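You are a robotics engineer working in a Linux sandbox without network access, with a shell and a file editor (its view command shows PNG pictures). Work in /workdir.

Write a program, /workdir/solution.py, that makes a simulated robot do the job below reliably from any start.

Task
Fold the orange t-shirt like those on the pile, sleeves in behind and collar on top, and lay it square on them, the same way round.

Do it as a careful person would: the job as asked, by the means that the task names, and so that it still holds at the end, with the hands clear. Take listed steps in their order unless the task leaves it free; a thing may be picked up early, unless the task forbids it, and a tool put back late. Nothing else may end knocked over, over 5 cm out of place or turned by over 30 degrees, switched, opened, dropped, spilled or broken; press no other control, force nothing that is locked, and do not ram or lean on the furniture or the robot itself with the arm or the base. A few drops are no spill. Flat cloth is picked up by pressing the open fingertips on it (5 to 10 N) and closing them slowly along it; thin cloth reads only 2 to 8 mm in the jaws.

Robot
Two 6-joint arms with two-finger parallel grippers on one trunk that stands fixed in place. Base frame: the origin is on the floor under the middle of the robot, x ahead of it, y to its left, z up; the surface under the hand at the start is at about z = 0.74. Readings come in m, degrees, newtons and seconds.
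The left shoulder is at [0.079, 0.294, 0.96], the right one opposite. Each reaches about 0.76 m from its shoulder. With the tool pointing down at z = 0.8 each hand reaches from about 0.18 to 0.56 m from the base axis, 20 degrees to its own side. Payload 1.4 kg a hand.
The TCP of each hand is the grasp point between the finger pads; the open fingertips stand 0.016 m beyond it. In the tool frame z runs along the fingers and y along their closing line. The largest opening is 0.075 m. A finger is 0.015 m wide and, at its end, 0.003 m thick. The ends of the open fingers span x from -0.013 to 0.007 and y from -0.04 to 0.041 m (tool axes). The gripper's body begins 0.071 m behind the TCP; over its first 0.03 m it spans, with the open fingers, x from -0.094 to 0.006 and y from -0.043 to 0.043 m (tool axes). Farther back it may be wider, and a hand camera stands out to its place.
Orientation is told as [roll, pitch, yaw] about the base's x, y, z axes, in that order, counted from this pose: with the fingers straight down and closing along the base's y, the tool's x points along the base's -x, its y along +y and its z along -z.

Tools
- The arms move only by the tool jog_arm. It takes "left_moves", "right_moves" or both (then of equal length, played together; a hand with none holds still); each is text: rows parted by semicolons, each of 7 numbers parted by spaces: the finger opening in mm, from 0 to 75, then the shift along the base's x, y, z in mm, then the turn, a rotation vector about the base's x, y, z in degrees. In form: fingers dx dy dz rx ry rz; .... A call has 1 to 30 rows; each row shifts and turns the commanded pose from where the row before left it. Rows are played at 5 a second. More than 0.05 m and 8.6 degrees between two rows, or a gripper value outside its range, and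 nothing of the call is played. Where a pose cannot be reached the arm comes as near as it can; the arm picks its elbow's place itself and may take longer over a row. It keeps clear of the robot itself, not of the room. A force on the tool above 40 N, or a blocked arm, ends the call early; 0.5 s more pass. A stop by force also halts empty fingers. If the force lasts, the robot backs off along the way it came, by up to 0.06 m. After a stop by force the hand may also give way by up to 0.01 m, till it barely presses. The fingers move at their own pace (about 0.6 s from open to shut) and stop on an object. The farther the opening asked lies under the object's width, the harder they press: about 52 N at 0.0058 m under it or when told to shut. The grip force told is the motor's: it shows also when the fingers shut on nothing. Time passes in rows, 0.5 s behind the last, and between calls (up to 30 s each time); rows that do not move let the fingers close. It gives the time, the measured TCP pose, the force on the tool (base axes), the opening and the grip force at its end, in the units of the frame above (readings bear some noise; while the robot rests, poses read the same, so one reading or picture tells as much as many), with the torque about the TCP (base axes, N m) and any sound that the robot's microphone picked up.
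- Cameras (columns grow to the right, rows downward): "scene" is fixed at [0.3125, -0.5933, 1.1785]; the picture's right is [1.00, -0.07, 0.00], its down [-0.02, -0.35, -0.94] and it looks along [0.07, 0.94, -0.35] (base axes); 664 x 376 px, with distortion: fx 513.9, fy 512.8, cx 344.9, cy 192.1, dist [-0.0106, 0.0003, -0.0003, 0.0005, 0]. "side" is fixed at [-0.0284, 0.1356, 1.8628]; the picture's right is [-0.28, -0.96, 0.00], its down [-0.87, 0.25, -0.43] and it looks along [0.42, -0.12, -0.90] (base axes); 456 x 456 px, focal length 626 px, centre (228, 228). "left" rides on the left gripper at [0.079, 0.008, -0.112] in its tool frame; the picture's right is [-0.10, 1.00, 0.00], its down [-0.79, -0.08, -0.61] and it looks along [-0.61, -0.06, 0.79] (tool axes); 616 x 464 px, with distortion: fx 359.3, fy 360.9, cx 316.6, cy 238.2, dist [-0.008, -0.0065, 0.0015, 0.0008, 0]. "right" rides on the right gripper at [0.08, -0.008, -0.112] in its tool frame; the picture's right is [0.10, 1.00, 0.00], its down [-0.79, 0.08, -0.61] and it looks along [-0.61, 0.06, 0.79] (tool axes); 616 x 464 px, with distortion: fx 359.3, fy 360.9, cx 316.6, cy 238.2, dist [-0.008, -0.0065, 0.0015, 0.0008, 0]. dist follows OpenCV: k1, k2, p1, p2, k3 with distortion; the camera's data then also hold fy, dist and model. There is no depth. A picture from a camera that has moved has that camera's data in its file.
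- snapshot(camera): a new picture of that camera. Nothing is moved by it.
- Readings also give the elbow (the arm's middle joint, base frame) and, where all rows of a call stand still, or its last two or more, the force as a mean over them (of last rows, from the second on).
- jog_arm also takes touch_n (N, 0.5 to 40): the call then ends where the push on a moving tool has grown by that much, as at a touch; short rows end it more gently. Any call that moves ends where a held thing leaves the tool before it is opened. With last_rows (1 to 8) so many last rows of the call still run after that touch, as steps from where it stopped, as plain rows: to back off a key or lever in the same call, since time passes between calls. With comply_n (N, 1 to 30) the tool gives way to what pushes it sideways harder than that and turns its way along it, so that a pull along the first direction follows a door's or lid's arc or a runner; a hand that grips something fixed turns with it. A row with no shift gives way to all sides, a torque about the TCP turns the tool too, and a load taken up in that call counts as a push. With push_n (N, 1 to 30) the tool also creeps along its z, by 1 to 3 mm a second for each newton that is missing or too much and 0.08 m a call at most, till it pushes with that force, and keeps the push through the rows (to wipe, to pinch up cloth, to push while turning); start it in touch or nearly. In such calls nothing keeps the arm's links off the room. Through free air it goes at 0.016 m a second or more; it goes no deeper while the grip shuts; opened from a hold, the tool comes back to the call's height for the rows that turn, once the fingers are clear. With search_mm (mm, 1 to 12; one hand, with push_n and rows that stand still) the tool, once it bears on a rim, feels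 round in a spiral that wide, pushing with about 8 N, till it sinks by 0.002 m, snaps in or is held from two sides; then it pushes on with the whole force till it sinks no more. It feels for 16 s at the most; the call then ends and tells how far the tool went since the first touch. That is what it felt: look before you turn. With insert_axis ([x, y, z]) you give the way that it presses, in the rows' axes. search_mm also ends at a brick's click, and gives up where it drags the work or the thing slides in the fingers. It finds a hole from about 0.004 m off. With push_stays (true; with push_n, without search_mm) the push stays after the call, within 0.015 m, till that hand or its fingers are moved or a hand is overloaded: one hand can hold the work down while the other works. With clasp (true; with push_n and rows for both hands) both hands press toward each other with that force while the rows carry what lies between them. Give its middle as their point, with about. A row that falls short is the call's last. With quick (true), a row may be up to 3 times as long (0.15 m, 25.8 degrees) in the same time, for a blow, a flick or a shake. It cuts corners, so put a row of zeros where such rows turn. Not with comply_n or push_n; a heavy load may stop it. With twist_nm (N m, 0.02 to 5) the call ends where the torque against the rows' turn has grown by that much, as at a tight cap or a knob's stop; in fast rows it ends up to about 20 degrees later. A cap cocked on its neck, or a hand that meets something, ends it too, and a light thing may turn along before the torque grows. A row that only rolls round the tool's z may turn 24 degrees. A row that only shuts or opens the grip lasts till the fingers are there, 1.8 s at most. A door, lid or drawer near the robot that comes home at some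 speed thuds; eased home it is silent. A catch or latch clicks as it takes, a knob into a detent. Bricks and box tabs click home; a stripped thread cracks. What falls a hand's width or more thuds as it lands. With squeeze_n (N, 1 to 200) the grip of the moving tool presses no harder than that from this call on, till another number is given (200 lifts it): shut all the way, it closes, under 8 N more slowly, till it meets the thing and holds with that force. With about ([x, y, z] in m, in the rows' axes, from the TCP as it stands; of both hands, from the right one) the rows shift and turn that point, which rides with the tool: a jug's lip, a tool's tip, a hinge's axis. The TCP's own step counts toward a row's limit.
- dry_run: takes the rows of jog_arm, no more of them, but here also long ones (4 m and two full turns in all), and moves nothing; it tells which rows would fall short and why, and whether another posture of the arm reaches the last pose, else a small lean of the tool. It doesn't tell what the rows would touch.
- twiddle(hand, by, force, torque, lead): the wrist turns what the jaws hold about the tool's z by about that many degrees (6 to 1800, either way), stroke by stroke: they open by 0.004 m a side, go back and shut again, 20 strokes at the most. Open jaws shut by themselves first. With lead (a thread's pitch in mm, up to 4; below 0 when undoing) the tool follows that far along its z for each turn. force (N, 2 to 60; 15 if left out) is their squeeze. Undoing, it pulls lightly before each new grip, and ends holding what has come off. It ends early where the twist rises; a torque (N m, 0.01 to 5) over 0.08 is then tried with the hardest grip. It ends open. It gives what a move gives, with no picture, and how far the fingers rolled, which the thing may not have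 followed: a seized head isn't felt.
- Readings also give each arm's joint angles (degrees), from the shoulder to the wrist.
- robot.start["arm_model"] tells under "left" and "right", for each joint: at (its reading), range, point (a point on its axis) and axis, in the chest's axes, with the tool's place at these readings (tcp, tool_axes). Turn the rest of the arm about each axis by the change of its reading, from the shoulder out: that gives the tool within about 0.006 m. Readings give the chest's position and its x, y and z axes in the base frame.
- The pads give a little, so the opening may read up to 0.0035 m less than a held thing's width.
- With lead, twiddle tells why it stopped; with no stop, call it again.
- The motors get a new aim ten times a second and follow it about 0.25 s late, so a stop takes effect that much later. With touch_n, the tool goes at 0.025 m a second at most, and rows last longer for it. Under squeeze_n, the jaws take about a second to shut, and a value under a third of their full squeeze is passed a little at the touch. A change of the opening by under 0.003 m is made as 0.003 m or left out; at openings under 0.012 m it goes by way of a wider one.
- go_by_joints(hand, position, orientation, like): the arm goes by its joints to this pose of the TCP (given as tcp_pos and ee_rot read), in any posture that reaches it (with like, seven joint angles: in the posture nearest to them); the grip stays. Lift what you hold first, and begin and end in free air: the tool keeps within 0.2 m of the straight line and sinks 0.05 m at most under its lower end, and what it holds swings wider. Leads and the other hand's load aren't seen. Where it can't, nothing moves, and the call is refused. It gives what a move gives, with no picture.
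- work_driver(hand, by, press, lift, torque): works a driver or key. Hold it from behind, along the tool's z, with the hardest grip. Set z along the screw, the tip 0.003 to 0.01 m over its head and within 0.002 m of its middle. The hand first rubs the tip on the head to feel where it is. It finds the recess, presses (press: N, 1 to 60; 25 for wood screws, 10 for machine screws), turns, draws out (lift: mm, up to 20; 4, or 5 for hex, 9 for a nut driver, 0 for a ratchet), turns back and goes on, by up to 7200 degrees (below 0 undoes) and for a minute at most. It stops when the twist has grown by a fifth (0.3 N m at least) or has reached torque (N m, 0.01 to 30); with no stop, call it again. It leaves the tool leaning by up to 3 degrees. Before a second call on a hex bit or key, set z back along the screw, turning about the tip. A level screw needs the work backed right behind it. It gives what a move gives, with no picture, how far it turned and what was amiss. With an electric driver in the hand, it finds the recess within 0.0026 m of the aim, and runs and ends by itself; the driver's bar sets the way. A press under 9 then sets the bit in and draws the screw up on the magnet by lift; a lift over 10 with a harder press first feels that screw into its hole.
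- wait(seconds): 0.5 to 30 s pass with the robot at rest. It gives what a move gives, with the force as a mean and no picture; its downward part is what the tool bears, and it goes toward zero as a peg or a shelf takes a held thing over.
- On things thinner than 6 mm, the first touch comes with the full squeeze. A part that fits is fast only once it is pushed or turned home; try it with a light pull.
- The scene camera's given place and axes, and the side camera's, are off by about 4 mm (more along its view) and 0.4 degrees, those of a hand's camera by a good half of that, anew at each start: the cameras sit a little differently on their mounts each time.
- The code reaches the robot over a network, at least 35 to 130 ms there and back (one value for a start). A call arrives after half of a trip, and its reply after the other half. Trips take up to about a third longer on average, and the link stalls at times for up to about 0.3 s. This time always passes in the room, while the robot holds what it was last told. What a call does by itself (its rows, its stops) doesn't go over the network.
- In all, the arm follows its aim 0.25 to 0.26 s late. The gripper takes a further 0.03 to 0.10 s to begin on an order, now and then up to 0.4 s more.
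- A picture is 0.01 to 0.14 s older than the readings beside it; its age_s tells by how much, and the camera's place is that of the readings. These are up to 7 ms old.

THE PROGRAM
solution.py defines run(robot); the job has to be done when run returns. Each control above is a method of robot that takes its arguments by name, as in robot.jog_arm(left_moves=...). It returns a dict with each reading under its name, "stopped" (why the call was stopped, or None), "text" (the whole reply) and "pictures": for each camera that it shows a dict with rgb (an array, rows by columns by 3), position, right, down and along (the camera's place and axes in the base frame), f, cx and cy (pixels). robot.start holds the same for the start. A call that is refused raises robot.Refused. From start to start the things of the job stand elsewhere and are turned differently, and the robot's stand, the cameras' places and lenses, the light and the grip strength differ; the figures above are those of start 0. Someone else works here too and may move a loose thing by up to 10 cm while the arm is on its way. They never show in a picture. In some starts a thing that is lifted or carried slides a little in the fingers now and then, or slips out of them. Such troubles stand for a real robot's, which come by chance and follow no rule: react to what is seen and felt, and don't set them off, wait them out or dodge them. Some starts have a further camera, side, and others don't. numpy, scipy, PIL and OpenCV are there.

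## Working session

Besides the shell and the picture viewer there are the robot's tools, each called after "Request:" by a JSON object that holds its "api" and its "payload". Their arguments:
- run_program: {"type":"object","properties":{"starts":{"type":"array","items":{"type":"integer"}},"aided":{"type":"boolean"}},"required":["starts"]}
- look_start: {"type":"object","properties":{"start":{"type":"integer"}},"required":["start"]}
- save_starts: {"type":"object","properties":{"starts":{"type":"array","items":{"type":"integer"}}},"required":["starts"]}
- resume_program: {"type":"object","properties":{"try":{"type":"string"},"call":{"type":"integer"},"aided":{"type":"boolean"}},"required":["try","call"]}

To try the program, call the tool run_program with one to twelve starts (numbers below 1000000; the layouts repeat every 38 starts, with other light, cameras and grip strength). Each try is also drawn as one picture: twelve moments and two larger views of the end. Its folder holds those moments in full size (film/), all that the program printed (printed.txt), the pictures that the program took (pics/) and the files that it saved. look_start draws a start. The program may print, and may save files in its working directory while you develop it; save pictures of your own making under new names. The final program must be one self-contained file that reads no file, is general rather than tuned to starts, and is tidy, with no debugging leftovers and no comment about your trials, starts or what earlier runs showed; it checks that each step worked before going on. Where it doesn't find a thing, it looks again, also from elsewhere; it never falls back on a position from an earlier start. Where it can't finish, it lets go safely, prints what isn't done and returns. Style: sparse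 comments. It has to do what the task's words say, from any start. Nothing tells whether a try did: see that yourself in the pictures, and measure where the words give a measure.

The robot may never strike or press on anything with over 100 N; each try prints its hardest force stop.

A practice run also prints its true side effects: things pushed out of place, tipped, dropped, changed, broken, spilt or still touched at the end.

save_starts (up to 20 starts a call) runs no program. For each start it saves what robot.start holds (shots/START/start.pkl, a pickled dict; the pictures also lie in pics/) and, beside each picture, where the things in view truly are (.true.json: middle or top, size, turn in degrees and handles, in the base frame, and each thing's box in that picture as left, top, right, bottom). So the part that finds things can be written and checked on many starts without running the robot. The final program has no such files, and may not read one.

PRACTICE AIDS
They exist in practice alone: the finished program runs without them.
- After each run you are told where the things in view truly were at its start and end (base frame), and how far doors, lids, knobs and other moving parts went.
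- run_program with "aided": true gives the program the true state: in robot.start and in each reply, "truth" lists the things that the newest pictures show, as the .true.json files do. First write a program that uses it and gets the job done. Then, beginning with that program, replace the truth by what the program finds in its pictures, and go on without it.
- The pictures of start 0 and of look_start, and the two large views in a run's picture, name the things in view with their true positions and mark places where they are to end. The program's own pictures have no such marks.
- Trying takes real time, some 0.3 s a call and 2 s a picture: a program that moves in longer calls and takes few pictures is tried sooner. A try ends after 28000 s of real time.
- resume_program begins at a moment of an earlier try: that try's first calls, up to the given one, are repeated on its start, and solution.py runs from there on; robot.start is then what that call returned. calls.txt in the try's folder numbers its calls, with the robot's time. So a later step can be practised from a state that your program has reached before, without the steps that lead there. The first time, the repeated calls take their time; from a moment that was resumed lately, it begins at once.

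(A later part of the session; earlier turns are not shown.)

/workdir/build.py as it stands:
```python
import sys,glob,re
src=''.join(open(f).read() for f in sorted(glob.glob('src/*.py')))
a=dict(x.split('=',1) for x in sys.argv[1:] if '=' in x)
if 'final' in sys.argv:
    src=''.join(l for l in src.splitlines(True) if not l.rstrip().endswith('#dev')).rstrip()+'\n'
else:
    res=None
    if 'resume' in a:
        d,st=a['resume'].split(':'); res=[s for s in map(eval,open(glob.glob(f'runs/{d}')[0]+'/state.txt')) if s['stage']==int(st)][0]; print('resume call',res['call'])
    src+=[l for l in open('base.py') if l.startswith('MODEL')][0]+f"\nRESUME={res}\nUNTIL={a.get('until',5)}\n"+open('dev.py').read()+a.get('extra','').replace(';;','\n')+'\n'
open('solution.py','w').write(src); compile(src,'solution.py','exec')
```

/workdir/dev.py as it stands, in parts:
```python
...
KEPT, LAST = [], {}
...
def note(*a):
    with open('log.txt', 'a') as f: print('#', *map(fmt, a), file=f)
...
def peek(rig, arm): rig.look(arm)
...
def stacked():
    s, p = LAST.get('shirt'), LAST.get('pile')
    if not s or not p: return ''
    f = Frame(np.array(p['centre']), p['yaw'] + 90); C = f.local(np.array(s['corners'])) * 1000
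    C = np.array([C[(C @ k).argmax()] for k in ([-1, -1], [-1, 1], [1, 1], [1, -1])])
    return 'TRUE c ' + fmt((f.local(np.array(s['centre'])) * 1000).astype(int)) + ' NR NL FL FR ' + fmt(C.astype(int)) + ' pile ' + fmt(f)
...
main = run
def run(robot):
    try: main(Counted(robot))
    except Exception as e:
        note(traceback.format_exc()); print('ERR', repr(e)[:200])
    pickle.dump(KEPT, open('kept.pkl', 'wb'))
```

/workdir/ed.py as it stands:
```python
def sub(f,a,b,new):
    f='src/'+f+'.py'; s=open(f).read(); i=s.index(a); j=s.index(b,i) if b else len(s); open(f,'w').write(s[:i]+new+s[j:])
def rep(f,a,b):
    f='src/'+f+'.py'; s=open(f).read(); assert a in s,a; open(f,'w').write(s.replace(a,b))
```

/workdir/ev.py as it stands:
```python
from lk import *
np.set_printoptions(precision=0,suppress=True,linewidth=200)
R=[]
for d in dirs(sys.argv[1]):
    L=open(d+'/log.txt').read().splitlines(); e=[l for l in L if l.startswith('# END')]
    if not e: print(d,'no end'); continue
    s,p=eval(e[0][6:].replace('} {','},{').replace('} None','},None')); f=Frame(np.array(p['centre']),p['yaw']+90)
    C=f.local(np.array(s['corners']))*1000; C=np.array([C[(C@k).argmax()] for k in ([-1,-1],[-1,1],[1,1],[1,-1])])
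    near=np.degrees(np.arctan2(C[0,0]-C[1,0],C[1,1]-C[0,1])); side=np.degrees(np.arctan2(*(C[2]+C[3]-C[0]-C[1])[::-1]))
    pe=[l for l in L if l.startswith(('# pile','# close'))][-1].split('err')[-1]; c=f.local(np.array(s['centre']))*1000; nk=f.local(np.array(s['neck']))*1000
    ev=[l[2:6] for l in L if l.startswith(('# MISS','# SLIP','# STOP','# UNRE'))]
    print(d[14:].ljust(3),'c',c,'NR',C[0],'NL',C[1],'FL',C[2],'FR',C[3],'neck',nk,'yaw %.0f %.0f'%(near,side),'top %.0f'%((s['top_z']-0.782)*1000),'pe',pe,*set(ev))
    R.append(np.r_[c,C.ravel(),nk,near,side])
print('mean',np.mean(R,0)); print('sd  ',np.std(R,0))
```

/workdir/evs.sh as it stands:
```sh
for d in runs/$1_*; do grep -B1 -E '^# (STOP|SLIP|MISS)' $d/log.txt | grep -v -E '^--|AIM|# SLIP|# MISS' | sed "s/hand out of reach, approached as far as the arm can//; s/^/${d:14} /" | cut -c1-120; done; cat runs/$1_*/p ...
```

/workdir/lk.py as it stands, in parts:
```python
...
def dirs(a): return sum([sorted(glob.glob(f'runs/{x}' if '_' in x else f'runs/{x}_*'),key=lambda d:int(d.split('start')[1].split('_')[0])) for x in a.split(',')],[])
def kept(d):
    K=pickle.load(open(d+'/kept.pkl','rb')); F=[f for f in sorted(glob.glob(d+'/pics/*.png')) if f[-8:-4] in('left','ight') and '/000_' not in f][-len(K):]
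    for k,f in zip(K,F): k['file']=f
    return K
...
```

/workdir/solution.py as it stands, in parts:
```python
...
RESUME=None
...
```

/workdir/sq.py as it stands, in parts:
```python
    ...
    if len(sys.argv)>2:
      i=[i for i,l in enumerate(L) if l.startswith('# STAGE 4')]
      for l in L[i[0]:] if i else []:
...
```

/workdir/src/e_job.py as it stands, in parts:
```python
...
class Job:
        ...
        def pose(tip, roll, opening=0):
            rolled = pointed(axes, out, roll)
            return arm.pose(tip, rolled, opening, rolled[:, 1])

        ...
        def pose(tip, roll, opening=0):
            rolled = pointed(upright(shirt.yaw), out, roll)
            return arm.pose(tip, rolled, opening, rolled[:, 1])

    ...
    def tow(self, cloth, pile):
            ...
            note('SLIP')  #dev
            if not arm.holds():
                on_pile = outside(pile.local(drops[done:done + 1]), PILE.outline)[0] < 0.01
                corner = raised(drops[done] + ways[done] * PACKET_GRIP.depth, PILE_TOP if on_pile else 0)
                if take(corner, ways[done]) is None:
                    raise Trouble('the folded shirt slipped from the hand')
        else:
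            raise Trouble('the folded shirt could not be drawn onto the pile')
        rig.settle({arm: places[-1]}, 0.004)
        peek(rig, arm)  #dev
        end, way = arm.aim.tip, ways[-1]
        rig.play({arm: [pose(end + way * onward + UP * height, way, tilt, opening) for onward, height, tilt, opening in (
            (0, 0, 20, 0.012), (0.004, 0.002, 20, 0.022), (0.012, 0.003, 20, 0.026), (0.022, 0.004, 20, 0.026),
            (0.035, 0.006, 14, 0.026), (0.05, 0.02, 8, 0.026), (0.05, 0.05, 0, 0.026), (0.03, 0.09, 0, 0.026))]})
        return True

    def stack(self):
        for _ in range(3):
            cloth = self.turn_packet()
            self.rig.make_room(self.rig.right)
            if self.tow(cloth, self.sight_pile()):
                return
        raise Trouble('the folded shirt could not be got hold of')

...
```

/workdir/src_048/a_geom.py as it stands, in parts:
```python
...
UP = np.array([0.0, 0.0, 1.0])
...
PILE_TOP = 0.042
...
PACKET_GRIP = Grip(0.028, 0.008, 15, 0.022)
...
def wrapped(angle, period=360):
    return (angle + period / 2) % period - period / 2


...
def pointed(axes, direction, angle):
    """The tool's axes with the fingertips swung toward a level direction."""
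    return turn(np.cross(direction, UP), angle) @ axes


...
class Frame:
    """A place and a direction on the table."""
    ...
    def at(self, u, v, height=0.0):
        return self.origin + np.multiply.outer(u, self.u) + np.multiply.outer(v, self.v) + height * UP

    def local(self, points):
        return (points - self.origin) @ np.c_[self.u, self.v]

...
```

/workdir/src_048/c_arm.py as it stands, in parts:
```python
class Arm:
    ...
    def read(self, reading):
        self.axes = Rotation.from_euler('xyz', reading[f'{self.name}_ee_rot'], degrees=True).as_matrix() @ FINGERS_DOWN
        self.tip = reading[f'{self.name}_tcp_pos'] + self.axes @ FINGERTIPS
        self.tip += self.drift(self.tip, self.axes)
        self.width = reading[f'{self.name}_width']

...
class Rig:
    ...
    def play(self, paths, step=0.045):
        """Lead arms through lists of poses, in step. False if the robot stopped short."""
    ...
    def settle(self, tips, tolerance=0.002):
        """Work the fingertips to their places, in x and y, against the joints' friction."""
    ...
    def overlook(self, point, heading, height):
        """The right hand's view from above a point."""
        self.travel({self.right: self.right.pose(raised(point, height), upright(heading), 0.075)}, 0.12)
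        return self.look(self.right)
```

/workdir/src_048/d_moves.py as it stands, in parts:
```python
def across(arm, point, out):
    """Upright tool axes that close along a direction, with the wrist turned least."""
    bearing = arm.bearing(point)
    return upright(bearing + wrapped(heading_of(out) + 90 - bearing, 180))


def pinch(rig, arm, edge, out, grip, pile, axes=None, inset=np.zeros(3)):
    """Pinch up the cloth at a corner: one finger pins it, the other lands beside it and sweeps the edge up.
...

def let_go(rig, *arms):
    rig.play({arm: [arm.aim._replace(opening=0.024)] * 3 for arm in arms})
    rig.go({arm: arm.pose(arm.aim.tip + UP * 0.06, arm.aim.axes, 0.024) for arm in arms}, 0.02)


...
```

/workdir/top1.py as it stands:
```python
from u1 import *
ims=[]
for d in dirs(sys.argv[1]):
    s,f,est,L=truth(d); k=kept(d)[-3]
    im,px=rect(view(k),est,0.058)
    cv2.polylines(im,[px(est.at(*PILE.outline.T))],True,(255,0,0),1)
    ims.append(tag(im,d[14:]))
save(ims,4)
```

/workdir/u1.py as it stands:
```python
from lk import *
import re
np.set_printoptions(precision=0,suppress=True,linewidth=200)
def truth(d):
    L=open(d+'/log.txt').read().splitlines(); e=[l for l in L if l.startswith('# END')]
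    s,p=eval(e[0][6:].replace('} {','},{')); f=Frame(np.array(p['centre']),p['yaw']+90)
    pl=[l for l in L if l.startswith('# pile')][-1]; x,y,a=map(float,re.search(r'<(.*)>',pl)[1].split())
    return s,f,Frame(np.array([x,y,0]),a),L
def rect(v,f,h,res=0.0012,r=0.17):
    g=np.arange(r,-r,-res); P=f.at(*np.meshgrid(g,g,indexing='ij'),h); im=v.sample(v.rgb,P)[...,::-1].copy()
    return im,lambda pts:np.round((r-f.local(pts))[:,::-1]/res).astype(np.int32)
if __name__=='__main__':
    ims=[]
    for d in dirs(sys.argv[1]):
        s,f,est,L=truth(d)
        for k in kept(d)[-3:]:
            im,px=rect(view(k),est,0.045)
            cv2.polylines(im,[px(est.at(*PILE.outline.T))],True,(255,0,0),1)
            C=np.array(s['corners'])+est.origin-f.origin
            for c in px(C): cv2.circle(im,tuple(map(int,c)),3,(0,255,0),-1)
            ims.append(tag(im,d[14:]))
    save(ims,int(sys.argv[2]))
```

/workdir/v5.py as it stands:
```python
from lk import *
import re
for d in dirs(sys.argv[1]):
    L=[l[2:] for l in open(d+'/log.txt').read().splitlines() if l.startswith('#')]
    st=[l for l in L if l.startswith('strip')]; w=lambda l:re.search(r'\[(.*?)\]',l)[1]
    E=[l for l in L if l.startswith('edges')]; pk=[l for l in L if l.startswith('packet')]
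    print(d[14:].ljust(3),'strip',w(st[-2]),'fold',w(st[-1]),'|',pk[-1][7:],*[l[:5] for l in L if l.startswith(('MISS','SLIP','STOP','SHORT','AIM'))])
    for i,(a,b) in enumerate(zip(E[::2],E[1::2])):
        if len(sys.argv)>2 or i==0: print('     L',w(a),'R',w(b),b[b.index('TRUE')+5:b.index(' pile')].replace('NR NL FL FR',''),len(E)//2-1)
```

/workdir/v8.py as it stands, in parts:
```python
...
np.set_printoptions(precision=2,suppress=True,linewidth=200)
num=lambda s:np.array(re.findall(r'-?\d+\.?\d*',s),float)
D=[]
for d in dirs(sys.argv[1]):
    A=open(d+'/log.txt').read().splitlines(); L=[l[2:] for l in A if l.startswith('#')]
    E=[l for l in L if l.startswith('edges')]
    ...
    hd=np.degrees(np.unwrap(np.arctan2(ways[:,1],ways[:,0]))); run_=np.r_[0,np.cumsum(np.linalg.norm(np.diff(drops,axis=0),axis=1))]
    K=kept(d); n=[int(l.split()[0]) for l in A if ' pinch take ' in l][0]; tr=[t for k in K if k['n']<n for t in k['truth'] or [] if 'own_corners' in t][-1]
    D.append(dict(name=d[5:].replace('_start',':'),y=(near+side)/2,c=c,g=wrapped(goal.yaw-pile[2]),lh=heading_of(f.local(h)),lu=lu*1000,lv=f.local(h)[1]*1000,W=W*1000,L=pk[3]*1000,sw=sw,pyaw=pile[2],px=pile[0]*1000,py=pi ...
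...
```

Request:
{"api": "run_program", "payload": {"starts": [3040,3048,3049,3070,3074,3075,3077,3050,3051,3052,3054,3058], "aided": true}}

```text
start 3040: the program ran to its end; ended at 277 s after 176 calls; force stops 0; side effects: none; picture: runs/049_start3040/film.png
truly, at the start (base frame, m): orange t-shirt middle [0.538, 0.072, 0.742], its own corners (two of the hem, then the upper outer ends) [[0.327, -0.12, 0.742], [0.289, 0.211, 0.742], [0.624, 0.335, 0.743], [0.68, -0.166, 0.743]], the middle of its top edge [0.74, 0.094, 0.742], 100% lying open; folded orange t-shirt middle [0.42, -0.393, 0.771], turned -118.0 degrees; folded orange t-shirt middle [0.428, -0.39, 0.75], turned -120.0 degrees
truly, at the end (base frame, m): orange t-shirt middle [0.419, -0.402, 0.794], its own corners (two of the hem, then the upper outer ends) [[0.507, -0.445, 0.791], [0.487, -0.458, 0.791], [0.452, -0.384, 0.79], [0.414, -0.462, 0.795]], the middle of its top edge [0.52, -0.449, 0.786], 26% lying open; folded orange t-shirt middle [0.419, -0.393, 0.771], turned -118.0 degrees; folded orange t-shirt middle [0.428, -0.39, 0.75], turned -120.0 degrees

start 3048: the program ran to its end; ended at 244 s after 157 calls; force stops 0; side effects: none; picture: runs/049_start3048/film.png
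truly, at the start (base frame, m): orange t-shirt middle [0.487, 0.027, 0.742], its own corners (two of the hem, then the upper outer ends) [[0.33, -0.211, 0.742], [0.211, 0.1, 0.742], [0.503, 0.303, 0.743], [0.684, -0.167, 0.743]], the middle of its top edge [0.676, 0.1, 0.742], 100% lying open; folded orange t-shirt middle [0.48, -0.455, 0.771], turned -118.0 degrees; folded orange t-shirt middle [0.489, -0.451, 0.75], turned -121.0 degrees
truly, at the end (base frame, m): orange t-shirt middle [0.476, -0.456, 0.794], its own corners (two of the hem, then the upper outer ends) [[0.58, -0.504, 0.794], [0.551, -0.524, 0.79], [0.419, -0.485, 0.791], [0.467, -0.497, 0.801]], the middle of its top edge [0.56, -0.509, 0.792], 27% lying open; folded orange t-shirt middle [0.48, -0.455, 0.771], turned -118.0 degrees; folded orange t-shirt middle [0.489, -0.451, 0.75], turned -121.0 degrees

start 3049: the program ran to its end; ended at 259 s after 171 calls; force stops 0; side effects: none; picture: runs/049_start3049/film.png
truly, at the start (base frame, m): orange t-shirt middle [0.513, -0.02, 0.742], its own corners (two of the hem, then the upper outer ends) [[0.257, -0.146, 0.742], [0.312, 0.183, 0.742], [0.668, 0.21, 0.743], [0.584, -0.288, 0.743]], the middle of its top edge [0.713, -0.054, 0.742], 100% lying open; folded orange t-shirt middle [0.421, -0.48, 0.771], turned -71.0 degrees; folded orange t-shirt middle [0.429, -0.47, 0.75], turned -74.0 degrees
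truly, at the end (base frame, m): orange t-shirt middle [0.414, -0.477, 0.794], its own corners (two of the hem, then the upper outer ends) [[0.495, -0.418, 0.791], [0.488, -0.455, 0.79], [0.417, -0.469, 0.787], [0.431, -0.502, 0.806]], the middle of its top edge [0.521, -0.444, 0.783], 28% lying open; folded orange t-shirt middle [0.42, -0.481, 0.771], turned -71.0 degrees; folded orange t-shirt middle [0.429, -0.47, 0.75], turned -74.0 degrees

start 3070: the program ran to its end; ended at 230 s after 153 calls; force stops 0; side effects: none; picture: runs/049_start3070/film.png
truly, at the start (base frame, m): orange t-shirt middle [0.49, 0.019, 0.742], its own corners (two of the hem, then the upper outer ends) [[0.287, -0.181, 0.742], [0.236, 0.148, 0.742], [0.565, 0.286, 0.743], [0.642, -0.213, 0.743]], the middle of its top edge [0.69, 0.05, 0.742], 100% lying open; folded orange t-shirt middle [0.462, -0.417, 0.771], turned -66.0 degrees; folded orange t-shirt middle [0.47, -0.41, 0.75], turned -69.0 degrees
truly, at the end (base frame, m): orange t-shirt middle [0.451, -0.424, 0.795], its own corners (two of the hem, then the upper outer ends) [[0.539, -0.366, 0.797], [0.536, -0.379, 0.798], [0.43, -0.387, 0.795], [0.508, -0.461, 0.799]], the middle of its top edge [0.54, -0.363, 0.803], 25% lying open; folded orange t-shirt middle [0.462, -0.417, 0.771], turned -66.0 degrees; folded orange t-shirt middle [0.47, -0.41, 0.75], turned -69.0 degrees

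start 3074: the program ran to its end; ended at 295 s after 200 calls; force stops 0; side effects: none; picture: runs/049_start3074/film.png
truly, at the start (base frame, m): orange t-shirt middle [0.522, -0.023, 0.742], its own corners (two of the hem, then the upper outer ends) [[0.311, -0.215, 0.742], [0.273, 0.116, 0.742], [0.608, 0.24, 0.743], [0.664, -0.261, 0.743]], the middle of its top edge [0.724, -0.001, 0.742], 100% lying open; folded orange t-shirt middle [0.503, -0.531, 0.771], turned -56.0 degrees; folded orange t-shirt middle [0.507, -0.526, 0.75], turned -59.0 degrees
truly, at the end (base frame, m): orange t-shirt middle [0.509, -0.531, 0.793], its own corners (two of the hem, then the upper outer ends) [[0.592, -0.463, 0.79], [0.614, -0.505, 0.791], [0.482, -0.51, 0.789], [0.552, -0.538, 0.795]], the middle of its top edge [0.59, -0.469, 0.792], 29% lying open; folded orange t-shirt middle [0.502, -0.53, 0.771], turned -57.0 degrees; folded orange t-shirt middle [0.507, -0.525, 0.75], turned -59.0 degrees

start 3075: the program ran to its end; ended at 238 s after 161 calls; force stops 0; side effects: none; picture: runs/049_start3075/film.png
truly, at the start (base frame, m): orange t-shirt middle [0.441, 0.021, 0.742], its own corners (two of the hem, then the upper outer ends) [[0.221, -0.16, 0.742], [0.199, 0.173, 0.742], [0.539, 0.281, 0.743], [0.572, -0.223, 0.743]], the middle of its top edge [0.643, 0.034, 0.742], 100% lying open; folded orange t-shirt middle [0.351, -0.38, 0.771], turned -62.0 degrees; folded orange t-shirt middle [0.357, -0.375, 0.75], turned -64.0 degrees
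truly, at the end (base frame, m): orange t-shirt middle [0.343, -0.384, 0.793], its own corners (two of the hem, then the upper outer ends) [[0.412, -0.312, 0.79], [0.434, -0.343, 0.791], [0.327, -0.35, 0.79], [0.387, -0.409, 0.794]], the middle of its top edge [0.431, -0.319, 0.79], 27% lying open; folded orange t-shirt middle [0.35, -0.38, 0.771], turned -62.0 degrees; folded orange t-shirt middle [0.357, -0.375, 0.75], turned -64.0 degrees

start 3077: the program ran to its end; ended at 248 s after 162 calls; force stops 0; side effects: none; picture: runs/049_start3077/film.png
truly, at the start (base frame, m): orange t-shirt middle [0.55, 0.126, 0.742], its own corners (two of the hem, then the upper outer ends) [[0.345, -0.072, 0.742], [0.297, 0.257, 0.742], [0.627, 0.392, 0.743], [0.7, -0.107, 0.743]], the middle of its top edge [0.751, 0.155, 0.742], 100% lying open; folded orange t-shirt middle [0.452, -0.298, 0.771], turned -99.0 degrees; folded orange t-shirt middle [0.462, -0.302, 0.75], turned -101.0 degrees
truly, at the end (base frame, m): orange t-shirt middle [0.453, -0.3, 0.793], its own corners (two of the hem, then the upper outer ends) [[0.551, -0.304, 0.791], [0.535, -0.349, 0.79], [0.485, -0.288, 0.79], [0.47, -0.318, 0.791]], the middle of its top edge [0.562, -0.308, 0.792], 29% lying open; folded orange t-shirt middle [0.452, -0.298, 0.771], turned -99.0 degrees; folded orange t-shirt middle [0.462, -0.302, 0.75], turned -101.0 degrees

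start 3050: the program ran to its end; ended at 237 s after 163 calls; force stops 0; side effects: none; picture: runs/049_start3050/film.png
truly, at the start (base frame, m): orange t-shirt middle [0.503, -0.06, 0.742], its own corners (two of the hem, then the upper outer ends) [[0.246, -0.184, 0.742], [0.304, 0.144, 0.742], [0.66, 0.169, 0.743], [0.572, -0.329, 0.743]], the middle of its top edge [0.703, -0.095, 0.742], 100% lying open; folded orange t-shirt middle [0.492, -0.498, 0.771], turned -66.0 degrees; folded orange t-shirt middle [0.499, -0.492, 0.75], turned -68.0 degrees
truly, at the end (base frame, m): orange t-shirt middle [0.476, -0.5, 0.794], its own corners (two of the hem, then the upper outer ends) [[0.56, -0.433, 0.791], [0.569, -0.453, 0.792], [0.475, -0.487, 0.787], [0.519, -0.541, 0.797]], the middle of its top edge [0.567, -0.462, 0.797], 27% lying open; folded orange t-shirt middle [0.492, -0.498, 0.771], turned -66.0 degrees; folded orange t-shirt middle [0.499, -0.492, 0.75], turned -68.0 degrees

start 3051: the program ran to its end; ended at 255 s after 170 calls; force stops 0; side effects: none; picture: runs/049_start3051/film.png
truly, at the start (base frame, m): orange t-shirt middle [0.531, 0.111, 0.742], its own corners (two of the hem, then the upper outer ends) [[0.354, -0.113, 0.742], [0.263, 0.207, 0.742], [0.572, 0.385, 0.743], [0.71, -0.101, 0.743]], the middle of its top edge [0.726, 0.166, 0.742], 100% lying open; folded orange t-shirt middle [0.474, -0.38, 0.771], turned -112.0 degrees; folded orange t-shirt middle [0.483, -0.376, 0.75], turned -115.0 degrees
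truly, at the end (base frame, m): orange t-shirt middle [0.479, -0.387, 0.793], its own corners (two of the hem, then the upper outer ends) [[0.564, -0.422, 0.79], [0.542, -0.453, 0.79], [0.496, -0.4, 0.786], [0.495, -0.429, 0.795]], the middle of its top edge [0.582, -0.422, 0.788], 28% lying open; folded orange t-shirt middle [0.474, -0.379, 0.771], turned -112.0 degrees; folded orange t-shirt middle [0.483, -0.376, 0.75], turned -115.0 degrees

start 3052: the program ran to its end; ended at 259 s after 169 calls; force stops 0; side effects: none; picture: runs/049_start3052/film.png
truly, at the start (base frame, m): orange t-shirt middle [0.483, -0.022, 0.742], its own corners (two of the hem, then the upper outer ends) [[0.258, -0.197, 0.742], [0.245, 0.135, 0.742], [0.588, 0.235, 0.743], [0.606, -0.269, 0.741]], the middle of its top edge [0.686, -0.014, 0.742], 100% lying open; folded orange t-shirt middle [0.491, -0.496, 0.771], turned -88.0 degrees; folded orange t-shirt middle [0.501, -0.49, 0.75], turned -90.0 degrees
truly, at the end (base frame, m): orange t-shirt middle [0.506, -0.493, 0.793], its own corners (two of the hem, then the upper outer ends) [[0.607, -0.498, 0.79], [0.596, -0.532, 0.79], [0.518, -0.465, 0.79], [0.515, -0.524, 0.795]], the middle of its top edge [0.617, -0.479, 0.788], 28% lying open; folded orange t-shirt middle [0.491, -0.495, 0.771], turned -88.0 degrees; folded orange t-shirt middle [0.501, -0.49, 0.75], turned -90.0 degrees

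start 3054: the program ran to its end; ended at 292 s after 198 calls; force stops 0; side effects: none; picture: runs/049_start3054/film.png
truly, at the start (base frame, m): orange t-shirt middle [0.456, -0.115, 0.742], its own corners (two of the hem, then the upper outer ends) [[0.226, -0.283, 0.742], [0.223, 0.05, 0.742], [0.569, 0.138, 0.743], [0.573, -0.366, 0.743]], the middle of its top edge [0.659, -0.114, 0.742], 100% lying open; folded orange t-shirt middle [0.435, -0.554, 0.771], turned -66.0 degrees; folded orange t-shirt middle [0.442, -0.547, 0.75], turned -69.0 degrees
truly, at the end (base frame, m): orange t-shirt middle [0.452, -0.545, 0.792], its own corners (two of the hem, then the upper outer ends) [[0.538, -0.48, 0.783], [0.553, -0.545, 0.789], [0.463, -0.52, 0.787], [0.486, -0.571, 0.795]], the middle of its top edge [0.55, -0.512, 0.784], 29% lying open; folded orange t-shirt middle [0.442, -0.547, 0.75], turned -69.0 degrees

start 3058: the program ran to its end; ended at 245 s after 161 calls; force stops 0; side effects: none; picture: runs/049_start3058/film.png
truly, at the start (base frame, m): orange t-shirt middle [0.534, -0.068, 0.742], its own corners (two of the hem, then the upper outer ends) [[0.303, -0.236, 0.742], [0.302, 0.097, 0.742], [0.648, 0.185, 0.743], [0.65, -0.32, 0.743]], the middle of its top edge [0.737, -0.067, 0.742], 100% lying open; folded orange t-shirt middle [0.45, -0.458, 0.771], turned -93.0 degrees; folded orange t-shirt middle [0.46, -0.458, 0.75], turned -95.0 degrees
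truly, at the end (base frame, m): orange t-shirt middle [0.445, -0.465, 0.794], its own corners (two of the hem, then the upper outer ends) [[0.554, -0.46, 0.797], [0.546, -0.496, 0.791], [0.451, -0.444, 0.786], [0.473, -0.497, 0.795]], the middle of its top edge [0.543, -0.466, 0.798], 28% lying open; folded orange t-shirt middle [0.45, -0.458, 0.771], turned -93.0 degrees; folded orange t-shirt middle [0.46, -0.458, 0.75], turned -95.0 degrees
```

```bash
cd /workdir; python3 ev.py 049; python3 v5.py 049 1; python3 top1.py 049; bash evs.sh 049
```

```text
3040 c [ 4. -8.] NR [-96. -92.] NL [-90.  73.] FL [111.  71.] FR [103. -94.] neck [115.  -2.] yaw -2 -1 top 35 pe  [1.1 5.5 2.8] MISS
3048 c [-3. -3.] NR [-101.  -83.] NL [-85.  95.] FL [124.  72.] FR [103. -94.] neck [ 96. -10.] yaw -5 -5 top 35 pe  [ 9.1 -1.4 -1.9]
3049 c [-4.  6.] NR [-94. -85.] NL [-99.  89.] FL [ 94. 102.] FR [ 96. -83.] neck [108.   2.] yaw 2 2 top 35 pe  [12.   9.2  1.2]
3050 c [-15.   5.] NR [-110.  -85.] NL [-112.   78.] FL [96. 98.] FR [101. -68.] neck [83.  2.] yaw 1 5 top 35 pe  [2.7 0.4 2.4]
3051 c [ 8. -6.] NR [-96. -82.] NL [-80.  88.] FL [109.  91.] FR [  84. -115.] neck [116.   1.] yaw -5 -5 top 33 pe  [ 5.3 -1.6  0.9]
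3052 c [15.  1.] NR [-83. -70.] NL [-71.  86.] FL [122.  99.] FR [  96. -106.] neck [126.  12.] yaw -5 -4 top 45 pe  [3.  1.7 0.9]
3054 c [18. -1.] NR [-76. -93.] NL [-69.  99.] FL [138.  76.] FR [ 110. -103.] neck [121. -10.] yaw -2 -5 top 42 pe  [-1.  -5.6 -0.2]
3058 c [-5. -7.] NR [-103.  -96.] NL [-93.  77.] FL [117.  69.] FR [ 103. -100.] neck [93. -3.] yaw -3 -2 top 35 pe  [ 0.3 -0.8  1.1]
3070 c [-13.  -2.] NR [-99. -89.] NL [-111.   70.] FL [85. 93.] FR [101. -65.] neck [93. 18.] yaw 4 7 top 34 pe  [8.8 6.1 1.2]
3074 c [ 5. -5.] NR [-87. -88.] NL [-92.  77.] FL [ 91. 100.] FR [ 108. -109.] neck [107.   3.] yaw 2 0 top 41 pe  [-5.7 -6.1  1.3]
3075 c [-8. -0.] NR [-92. -94.] NL [-117.   74.] FL [91. 97.] FR [106. -71.] neck [100.  16.] yaw 9 7 top 34 pe  [-0.3 -2.   1.4]
3077 c [ 1. -2.] NR [ -87. -102.] NL [-95.  94.] FL [111.  76.] FR [ 93. -99.] neck [110.   7.] yaw 2 -2 top 35 pe  [7.6 0.1 1.1]
mean [  0.  -2. -94. -88. -93.  83. 107.  87. 100. -92. 106.   3.  -0.  -0.]
sd   [10.  4.  9.  8. 15.  9. 15. 13.  7. 16. 12.  9.  4.  4.]
3040 strip 0.430 0.171 fold 0.217 0.192 | <0.354 -0.055 124.5> 0.221 0.191 err [ 9.5  5.  -3.5] MISS
     L 0.089 0.090 R 0.093 0.096 c [4 -7]  [[-96 -91] [-89 73] [110 71] [102 -93]] 0
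3048 strip 0.427 0.173 fold 0.206 0.190 | <0.368 -0.057 111.0> 0.218 0.185 err [6.6 7.6 7.4]
     L 0.093 0.093 R 0.093 0.094 c [-3 -2]  [[-100 -83] [-84 95] [123 71] [103 -94]] 0
3049 strip 0.433 0.163 fold 0.218 0.187 | <0.367 -0.057 90.0> 0.212 0.179 err [-5.1  5.1 11.1]
     L 0.100 0.101 R 0.090 0.092 c [-4 5]  [[-93 -85] [-99 89] [94 101] [96 -82]] 0
3050 strip 0.427 0.171 fold 0.206 0.194 | <0.364 -0.052 112.5> 0.216 0.178 err [-0.1  3.6  8.8]
     L 0.094 0.098 R 0.091 0.089 c [-15 4]  [[-109 -84] [-111 78] [96 98] [101 -67]] 0
3051 strip 0.434 0.161 fold 0.217 0.185 | <0.378 -0.061 114.0> 0.203 0.187 err [1.6 1.1 3.9]
     L 0.095 0.095 R 0.101 0.113 c [6 -13]  [[-103 -83] [-77 85] [110 74] [82 -114]] 1
     L 0.096 0.101 R 0.099 0.111 c [7 -5]  [[-96 -82] [-79 88] [108 91] [84 -114]] 1
3052 strip 0.430 0.177 fold 0.218 0.195 | <0.367 -0.059 106.5> 0.221 0.185 err [ 6.2  7.5 -2.3]
     L 0.094 0.095 R 0.106 0.119 c [9 -17]  [[-97 -84] [-74 72] [114 69] [105 -110]] 1
     L 0.098 0.110 R 0.091 0.106 c [15 1]  [[-83 -70] [-71 85] [121 98] [96 -106]] 1
3054 strip 0.433 0.175 fold 0.206 0.200 | <0.368 -0.063 91.0> 0.214 0.197 err [-1.9  1.9  7.2]
     L 0.089 0.089 R 0.124 0.137 c [8 -29]  [[-95 -107] [-70 79] [135 50] [83 -137]] 3
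     L 0.090 0.091 R 0.107 0.118 c [13 -8]  [[-85 -95] [-71 93] [136 68] [107 -108]] 3
     L 0.095 0.097 R 0.100 0.108 c [17 -1]  [[-75 -94] [-70 98] [137 75] [109 -102]] 3
     L 0.096 0.098 R 0.098 0.106 c [18 0]  [[-75 -93] [-68 98] [137 75] [109 -102]] 3
3058 strip 0.431 0.173 fold 0.209 0.195 | <0.375 -0.054 116.5> 0.216 0.195 err [ 5.3 -0.5  2.1]
     L 0.092 0.092 R 0.107 0.106 c [-5 -11]  [[-101 -99] [-96 71] [115 67] [103 -100]] 1
     L 0.093 0.094 R 0.101 0.103 c [-4 -7]  [[-103 -95] [-93 77] [116 69] [103 -99]] 1
3070 strip 0.427 0.161 fold 0.216 0.179 | <0.352 -0.061 105.0> 0.219 0.173 err [ 3.   2.4 -0.5]
     L 0.090 0.094 R 0.092 0.087 c [-12 -1]  [[-98 -88] [-111 70] [85 93] [101 -64]] 0
3074 strip 0.430 0.177 fold 0.211 0.203 | <0.381 -0.053 87.0> 0.223 0.194 err [ 7.3 -1.6 -1.3]
     L 0.092 0.092 R 0.122 0.116 c [0 -17]  [[-96 -103] [-95 70] [122 57] [109 -106]] 3
     L 0.093 0.098 R 0.117 0.115 c [2 -8]  [[-90 -96] [-94 74] [124 59] [108 -106]] 3
     L 0.093 0.106 R 0.111 0.113 c [5 -4]  [[-86 -87] [-92 76] [90 100] [107 -109]] 3
     L 0.093 0.106 R 0.111 0.113 c [5 -4]  [[-86 -87] [-91 77] [91 100] [107 -109]] 3
3075 strip 0.435 0.164 fold 0.220 0.177 | <0.363 -0.057 90.0> 0.208 0.184 err [ 1.   4.  -0.5]
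     L 0.093 0.099 R 0.097 0.089 c [-8 0]  [[-91 -93] [-117 73] [91 97] [106 -71]] 0
3077 strip 0.423 0.176 fold 0.222 0.200 | <0.403 0.016 99.0> 0.208 0.202 err [-1.5  4.5  0.1] SHORT SHORT SHORT SHORT SHORT SHORT SHORT SHORT SHORT SHORT SHORT SHORT SHORT
     L 0.101 0.108 R 0.103 0.106 c [1 -1]  [[-87 -101] [-94 94] [111 76] [92 -98]] 0
3040 117 170.8 pinch bring_over l [0.629 0.067 0.718] err [25 -2 32] [ -4 -43 -30] F [5 0 5] w 0.0016
```

View /workdir/tmp/s.png

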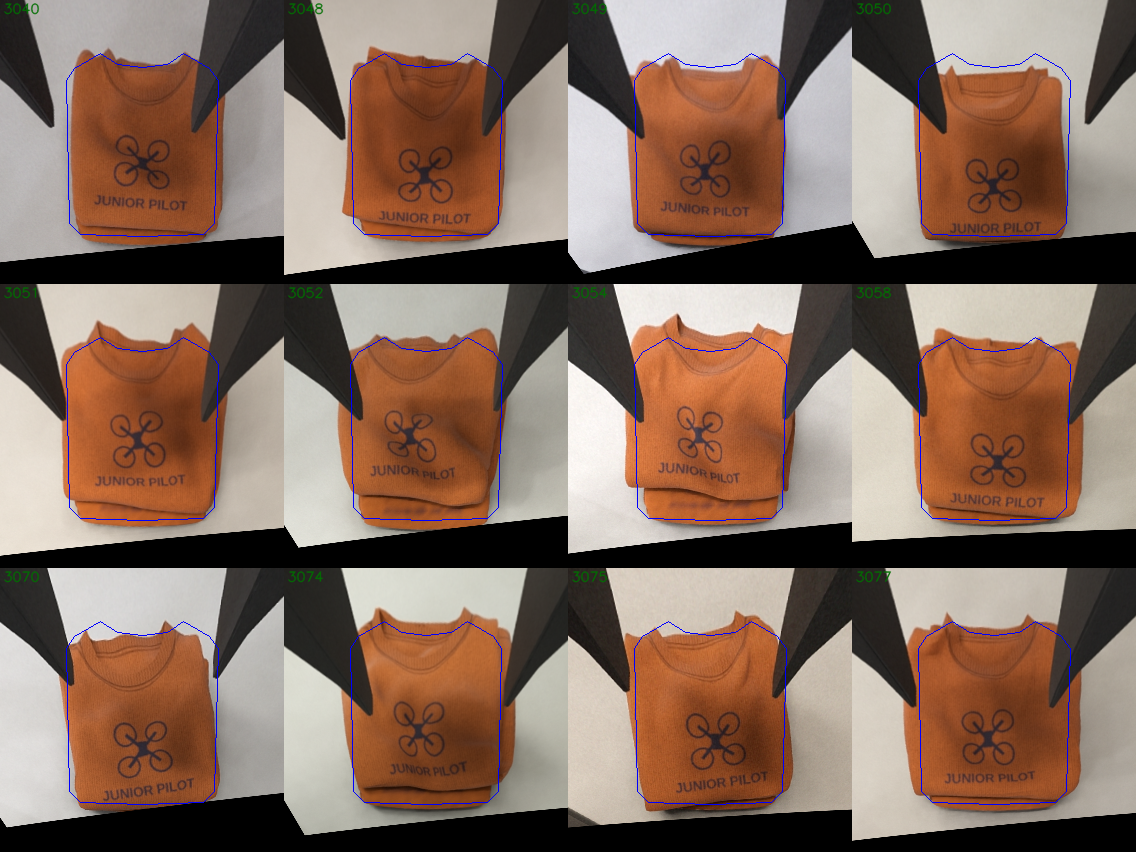

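```bash
cd /workdir && cat > w1.py <<'E'
from lk import *
import re
np.set_printoptions(precision=0,suppress=True,linewidth=200)
num=lambda s:np.array(re.findall(r'-?\d+\.?\d*',s),float)
for d in dirs(sys.argv[1]):
    A=open(d+'/log.txt').read().splitlines(); K=kept(d)
    i4=[i for i,l in enumerate(A) if l.startswith('# STAGE 4')]
    if not i4: continue
    e=[l for l in A if l.startswith('# END')]; s,p=eval(e[0][6:].replace('} {','},{')); f=Frame(np.array(p['centre']),p['yaw']+90)
    for i in range(i4[0],len(A)):
        if A[i].startswith('# shove'):
            n=int(A[i-1].split()[0]); x=num(A[i]); T=[(k['n'],t) for k in K for t in k['truth'] or [] if 'own_corners' in t]
            a=[t for m,t in T if m<n][-1]; b=[t for m,t in T if m>n][0]; R=np.c_[f.u,f.v]*1000
            dl=lambda k:(np.array(b[k])-a[k])@R
            print(d[5:],'cmd',x[:3]@R,'hand',(x[:3]-x[3:])@R,'centre',dl('centre'),'neck',dl('neck'),'hem',dl('own_corners')[0],dl('own_corners')[1],'slv',dl('own_corners')[2],dl('own_corners')[3],'top',round((b['top_z']-a['top_z'])*1000))
E
python3 w1.py 047,048,049
```

```text
047_start0 cmd [  2. -29.] hand [  8. -37.] centre [  9. -24.] neck [  9. -43.] hem [  5. -23.] [  4. -24.] slv [  6. -19.] [  7. -29.] top -4
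047_start0 cmd [-1. 23.] hand [ 0. 21.] centre [-3. 14.] neck [-3. 13.] hem [-1. 12.] [-2. 12.] slv [-1. 19.] [-4. 15.] top 1
047_start1 cmd [  1. -24.] hand [  4. -20.] centre [ 4. -6.] neck [  4. -19.] hem [ 1. -2.] [ 3. -8.] slv [ 8. -7.] [  4. -11.] top 0
047_start2 cmd [  0. -23.] hand [  3. -20.] centre [ 2. -5.] neck [  1. -13.] hem [ 1. -4.] [  3. -12.] slv [ 2. -4.] [ 2. -9.] top 3
047_start3 cmd [  0. -30.] hand [  1. -26.] centre [ 1. -5.] neck [  2. -12.] hem [-0. -2.] [ 1. -8.] slv [-0. -1.] [-0. -7.] top 2
047_start3 cmd [  1. -18.] hand [ -0. -14.] centre [-0. -1.] neck [-0. -4.] hem [ 1. -1.] [-0. -1.] slv [-0. -1.] [-0. -2.] top 1
047_start3 cmd [  1. -14.] hand [-0. -9.] centre [0. 0.] neck [-0. -1.] hem [-0. -1.] [-0. -1.] slv [-0. -1.] [-0. -1.] top 0
047_start4 cmd [ 0. -9.] hand [ 2. -4.] centre [0. 0.] neck [0. 0.] hem [0. 0.] [0. 0.] slv [0. 0.] [0. 0.] top 0
047_start5 cmd [-1. 22.] hand [ 7. 23.] centre [ 3. 17.] neck [ 1. 15.] hem [ 1. 12.] [ 1. 12.] slv [ 4. 17.] [ 2. 16.] top -3
047_start7 cmd [-0. 29.] hand [ 7. 23.] centre [ 2. 13.] neck [ 3. 15.] hem [ 2. 11.] [2. 4.] slv [ 5. 10.] [ 6. 13.] top 1
047_start15 cmd [-0. 17.] hand [ 0. 14.] centre [-1.  5.] neck [-3.  6.] hem [-0.  3.] [0. 0.] slv [0. 2.] [-0.  4.] top -2
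047_start37 cmd [  0. -27.] hand [  3. -26.] centre [ 2. -8.] neck [  4. -20.] hem [ 2. -7.] [  2. -15.] slv [ 2. -6.] [ 4. -8.] top 2
048_start2022 cmd [ 1. 24.] hand [ 7. 41.] centre [ 4. 19.] neck [-0. 33.] hem [-0. 18.] [2. 9.] slv [ 2. 16.] [14. 21.] top -3
048_start2023 cmd [  0. -31.] hand [  1. -29.] centre [-0. -6.] neck [ -1. -13.] hem [-1. -2.] [ -1. -10.] slv [ 1. -3.] [-1. -8.] top 0
048_start2024 cmd [  1. -27.] hand [  1. -22.] centre [ 3. -9.] neck [  4. -11.] hem [ 1. -7.] [  3. -10.] slv [ 3. -8.] [ 4. -9.] top -3
048_start2038 cmd [ -0. -24.] hand [  2. -21.] centre [ 0. -6.] neck [  0. -16.] hem [ 1. -1.] [  0. -13.] slv [  1. -11.] [  0. -13.] top -2
048_start2047 cmd [-0. 37.] hand [ 7. 29.] centre [ 7. 20.] neck [ 8. 28.] hem [ 6. 21.] [ 6. 19.] slv [ 7. 19.] [11. 25.] top 0
049_start3051 cmd [ 0. 26.] hand [ 3. 26.] centre [1. 9.] neck [ 0. 21.] hem [ 0. 13.] [0. 2.] slv [-0. 12.] [ 3. 16.] top -1
049_start3052 cmd [ 0. 32.] hand [ 7. 40.] centre [ 6. 20.] neck [ 7. 34.] hem [ 5. 16.] [ 1. 11.] slv [ 3. 15.] [ 7. 22.] top 7
049_start3054 cmd [ 0. 43.] hand [10. 32.] centre [ 5. 22.] neck [ 7. 33.] hem [ 6. 27.] [ 3. 17.] slv [ 4. 17.] [10. 30.] top 8
049_start3054 cmd [ 1. 26.] hand [ 7. 18.] centre [4. 7.] neck [ 4. 10.] hem [4. 9.] [3. 7.] slv [4. 6.] [5. 8.] top 2
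049_start3054 cmd [ 0. 17.] hand [4. 8.] centre [1. 2.] neck [1. 2.] hem [0. 1.] [0. 1.] slv [0. 1.] [2. 1.] top 0
049_start3058 cmd [ 0. 17.] hand [ 3. 10.] centre [1. 4.] neck [1. 4.] hem [-0.  3.] [-0.  1.] slv [1. 3.] [1. 4.] top -4
049_start3074 cmd [-1. 31.] hand [ 5. 21.] centre [2. 8.] neck [1. 8.] hem [2. 6.] [-0.  1.] slv [2. 6.] [ 2. 11.] top 1
049_start3074 cmd [-1. 27.] hand [ 3. 18.] centre [2. 6.] neck [3. 8.] hem [4. 4.] [0. 2.] slv [-0.  4.] [2. 6.] top 6
049_start3074 cmd [-0. 22.] hand [3. 9.] centre [0. 0.] neck [ 1. -1.] hem [0. 0.] [ 1. -1.] slv [1. 1.] [1. 1.] top -1
```

```bash
cd /workdir && head -3 runs/049_start3054/calls.txt | cut -c1-200; cat runs/049_start3054/state.txt | cut -c1-400; grep -n -A60 "STAGE 4" runs/049_start3054/log.txt | head -5 | cut -c1-200; grep -B32 "STAGE 4" runs/049_start3054/log.txt | cut -c1-150
```

```text
1 3.4 s jog_arm
2 3.5 s snapshot
3 3.5 s snapshot
{'stage': 1, 'call': 20, 'job': {'shirt': ['F', [0.2304, 0.0012, 0.74], 0.2432512372591895], 'packet': None, 'pile': ['F', [0.434, -0.555, 0.74], 24.254519154346667], 'table_edge': 0.16749450782516848, 'packet_width': None}, 'skew': [[-0.1, -0.92, -0.13], [3.03, 1.84, 0.77]]}
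{'stage': 2, 'call': 84, 'job': {'shirt': ['F', [0.2258, -0.0058, 0.74], -0.0009871465861906736], 'packet': None, 'pile': ['F', [0.434, -0.555, 0.74], 24.254519154346667], 'table_edge': 0.16749450782516848, 'packet_width': None}, 'skew': [[-0.1, -0.92, -0.13], [3.03, 1.84, 0.77]]}
{'stage': 3, 'call': 112, 'job': {'shirt': ['F', [0.2258, -0.0058, 0.74], -0.0009871465861906736], 'packet': ['F', [0.3152, 0.0008, 0.74], 180.0], 'pile': ['F', [0.434, -0.555, 0.74], 24.254519154346667], 'table_edge': 0.16749450782516848, 'packet_width': None}, 'skew': [[-0.1, -0.92, -0.13], [3.03, 1.84, 0.77]]}
{'stage': 4, 'call': 145, 'job': {'shirt': ['F', [0.2258, -0.0058, 0.74], -0.0009871465861906736], 'packet': ['F', [0.3679, -0.0627, 0.74], 91.0], 'pile': ['F', [0.4317, -0.5549, 0.74], 23.333591820789838], 'table_edge': 0.16749450782516848, 'packet_width': 0.19724624532089077}, 'skew': [[-0.1, -0.92, -0.13], [3.03, 1.84, 0.77]]}
{'stage': 5, 'call': 191, 'job': {'shirt': ['F', [0.2258, -0.0058, 0.74], -0.0009871465861906736], 'packet': ['F', [0.3679, -0.0627, 0.74], 91.0], 'pile': ['F', [0.4317, -0.5549, 0.74], 23.333591820789838], 'table_edge': 0.16749450782516848, 'packet_width': 0.19724624532089077}, 'skew': [[-0.1, -0.92, -0.13], [3.03, 1.84, 0.77]]}
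149:# STAGE 4 call 145 {'centre': [0.455, -0.577, 0.792], 'corners': [[0.337, -0.51, 0.794], [0.387, -0.673, 0.808], [0.569, -0.647, 0.782], [0.538, -0.452, 0.782]], 'top_z': 0.819, 'own_corners': [[0
150-146 218.3 travel overlook r [0.330 -0.496 0.940] err [ 6 -2 -4] [ 0  0 22] F [ 5 -2  1] w 0.075
151-# edges 1 [0.089 0.089] TRUE c [8 -29] NR NL FL FR [[-95 -107] [-70 79] [135 50] [83 -137]] pile <0.435 -0.554 24.0>
152-148 220.5 travel overlook r [0.405 -0.669 0.940] err [4 3 5] [-14  -6  23] F [-6  6 -4] w 0.075
153-# edges -1 [0.124 0.137] TRUE c [8 -29] NR NL FL FR [[-95 -107] [-70 79] [135 50] [83 -137]] pile <0.435 -0.554 24.0>
114 161.6 travel shove r [0.315 0.001 0.820] err [-4 -4  7] [ 1  0 93] F [-3 -4  0] w 0.0746
115 162.8 go shove r [0.315 0.001 0.770] err [ 1  3 11] [ 0 -1 92] F [0 0 2] w 0.0746
116 165.5 shove turn_packet r [0.315 0.001 0.719] err [ 3  7 30] [ 0 -1 92] F [-2 -1 12] w 0.0744
117 170.7 shove turn_packet r [0.370 -0.060 0.719] err [17 30 31] [  6  -2 -15] F [ 3  6 11] w 0.0742
118 171.8 settle shove r [0.354 -0.080 0.719] err [28 37 32] [  8  -3 -17] F [ 4  6 12] w 0.0741
119 172.8 settle shove r [0.345 -0.091 0.719] err [34 40 33] [  9  -4 -18] F [ 2  5 13] w 0.074
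120 173.6 settle shove r [0.340 -0.095 0.719] err [37 41 33] [  9  -4 -18] F [ 3  6 13] w 0.074
121 174.3 settle shove r [0.337 -0.096 0.719] err [39 42 33] [ 10  -4 -18] F [ 4  6 13] w 0.074
# shove [0.055 -0.061 0.000] [-0.005 -0.003 0.030]
122 176.2 ease_off shove r [0.376 -0.054 0.812] err [ -1  -3 -12] [  0   1 -16] F [ 1 -1 -1] w 0.0746
123 180.1 travel survey r [0.320 -0.280 0.930] err [5 3 0] [ 0  0 81] F [3 2 1] w 0.0
123 180.1 travel survey l [0.420 0.160 0.930] err [-3  1  2] [  0  -1 -81] F [-6  2 -2] w 0.0
# packet <0.368 -0.063 91.0> 0.214 0.197 err [-1.9  1.9  7.2]
126 182.8 travel park l [0.320 0.360 0.930] err [ 0  0 -2] [ -1   1 -31] F [4 0 0] w 0.0
127 185.5 travel overlook r [0.370 -0.584 0.950] err [-1 -2  4] [-3  0 25] F [-7  5 -2] w 0.075
# pile <0.432 -0.555 23.3> 0.973 err [-3.4  0.5 -0.7]
129 187.4 travel overlook r [0.390 -0.611 0.840] err [ 1  2 13] [-1  0 24] F [0 0 2] w 0.075
# close <0.436 -0.559 23.8> 0.963 err [-1.  -5.6 -0.2]
131 190.9 travel pinch r [0.457 -0.153 0.790] err [3 0 6] [14 -1 46] F [-9 -2  0] w 0.037
# corner right [0.464 -0.160 0.740] [0.459 -0.158 0.740]
133 191.9 go pinch r [0.452 -0.151 0.774] err [ 5  0 12] [14 -1 46] F [ 0 -1  2] w 0.037
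134 192.7 settle pinch r [0.447 -0.151 0.774] err [ 3 -2  4] [14  0 46] F [2 1 2] w 0.037
135 193.4 settle pinch r [0.448 -0.149 0.774] err [ 1 -4  3] [14  0 46] F [-4 -1  1] w 0.037
136 194.2 settle pinch r [0.450 -0.148 0.774] err [ 1 -5  4] [14  0 46] F [-7 -3  0] w 0.037
137 197.1 go pinch r [0.452 -0.150 0.722] err [ 5 -1 22] [14  0 46] F [-5 -2  7] w 0.037
139 199.7 pinch take r [0.439 -0.137 0.718] err [ 7 -3 27] [15  0 45] F [ 4 -2 11] w 0.004
140 200.5 pinch take r [0.439 -0.138 0.740] err [ 6 -2  7] [15  0 45] F [ 8 -1  4] w 0.004
# goal <0.442 -0.568 20.1>
141 207.3 tow stack r [0.536 -0.386 0.880] err [ -2   0 -14] [ 12 -15  16] F [ 9 -2  1] w 0.0039
142 212.7 tow stack r [0.392 -0.676 0.798] err [ 6  3 12] [ 13 -16 -24] F [2 0 2] w 0.0037
143 213.4 settle tow r [0.385 -0.679 0.798] err [ 7  2 10] [ 13 -16 -24] F [2 0 1] w 0.0037
145 215.7 tow stack r [0.373 -0.706 0.888] err [  4   0 -10] [ -6 -13 -24] F [-1  1 -2] w 0.0262
# STAGE 4 call 145 {'centre': [0.455, -0.577, 0.792], 'corners': [[0.337, -0.51, 0.794], [0.387, -0.673, 0.808], [0.569, -0.647, 0.782], [0.538, -0.45
```

```bash
cd /workdir && python3 - <<'E'
s=open('build.py').read()
s=s.replace("""        d,st=a['resume'].split(':'); res=[s for s in map(eval,open(glob.glob(f'runs/{d}')[0]+'/state.txt')) if s['stage']==int(st)][0]; print('resume call',res['call'])
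""","""        d,st=a['resume'].split(':'); res=[]
        for x in d.split(','):
          for r in sorted(glob.glob(f'runs/{x}' if '_' in x else f'runs/{x}_*')):
            s=[s for s in map(eval,open(r+'/state.txt')) if s['stage']==int(st)][0]
            s['time']=float(open(r+'/calls.txt').read().splitlines()[s['call']-1].split()[1]); res.append(s); print(r[5:],s['call'],s['time'])
""")
s=s.replace("""+a.get('extra','').replace(';;','\\n')+'\\n'""","""+a.get('extra','').replace(';;','\\n')+'\\n'+(open(a['file']).read() if 'file' in a else '')""")
open('build.py','w').write(s)
s=open('dev.py').read()
s=s.replace("""def run(robot):
    try:""","""def run(robot):
    global RESUME
    if RESUME: RESUME = min(RESUME, key=lambda s: abs(s['time'] - robot.start['time_s']))
    try:""")
open('dev.py','w').write(s)
from ed import *
sub('e_job',"        rig.settle({arm: places[-1]}, 0.004)","    def stack(self):","""        rig.settle({arm: places[-1]}, 0.004)
        peek(rig, arm)  #dev
        put_down(rig, arm, ways[-1])
        return True

""")
rep('d_moves',"def let_go(rig, *arms):","""def put_down(rig, arm, way):
    \"\"\"Let go of the towed packet, and stroke its pinched edge flat on the way off.\"\"\"
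    end, level = arm.aim.tip, across(arm, arm.aim.tip, way)
    rig.play({arm: [arm.pose(end + way * onward + UP * height, pointed(level, -way, tilt), opening)
                    for onward, height, tilt, opening in (
        (0, 0, 20, 0.012), (0.004, 0.002, 20, 0.022), (0.012, 0.003, 20, 0.026), (0.022, 0.004, 20, 0.026),
        (0.035, 0.006, 14, 0.026), (0.05, 0.02, 8, 0.026), (0.05, 0.05, 0, 0.026), (0.03, 0.09, 0, 0.026))]})


def let_go(rig, *arms):""")
E
cat > x_pull.py <<'E'
def true_packet(job):
    s, p = LAST['shirt'], LAST['pile']
    f = Frame(np.array(p['centre']), p['yaw'] + 90); C = f.local(np.array(s['corners']))
    C = np.array([C[(C @ k).argmax()] for k in ([-1, -1], [-1, 1], [1, 1], [1, -1])])
    near = np.degrees(np.arctan2(C[0,0]-C[1,0], C[1,1]-C[0,1])); side = np.degrees(np.arctan2(*(C[2]+C[3]-C[0]-C[1])[::-1]))
    yaw = (near + side) / 2
    g = Frame(job.pile.at(*f.local(np.array(s['centre']))), job.pile.yaw + yaw)
    return Frame(g.at(0.007, 0), g.yaw)
def square(self):
    rig, arm, pile = self.rig, self.rig.right, self.pile
    rig.overlook(pile.at(-0.07, 0), pile.yaw, 0.21)
    packet = true_packet(self)
    note('edges before', pile.local(packet.origin), packet.yaw - pile.yaw, stacked())
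    shift, spin = packet.local(pile.origin), np.radians(wrapped(pile.yaw - packet.yaw))
    if shift[0] > -0.005: return
    fold = -0.108
    v = np.clip((fold * shift[1] - 0.0072 * spin) / shift[0], -0.065, 0.065)
    note('pull', shift, np.degrees(spin), v)
    held = pinch(rig, arm, packet.at(fold, v, PILE_TOP), -packet.u, PACKET_GRIP, pile)
    if held is None: return
    end = pile.at(*packet.local(held), PILE_TOP + 0.016)
    axes = pointed(across(arm, end, -pile.u), pile.u, 20)
    rig.play({arm: [arm.pose(held + UP * 0.016, axes, 0), arm.pose(end, axes, 0)]}, 0.005)
    rig.settle({arm: end}, 0.003)
    peek(rig, arm)
    put_down(rig, arm, -pile.u)
Job.square = square
E
python3 build.py resume=049:4 file=x_pull.py
```

```text
049_start3040 165 257.7
049_start3048 146 225.3
049_start3049 160 243.7
049_start3050 152 222.1
049_start3051 145 218.6
049_start3052 144 222.2
049_start3054 145 215.7
049_start3058 136 209.2
049_start3070 142 214.6
049_start3074 147 217.5
049_start3075 150 222.3
049_start3077 151 230.2
```

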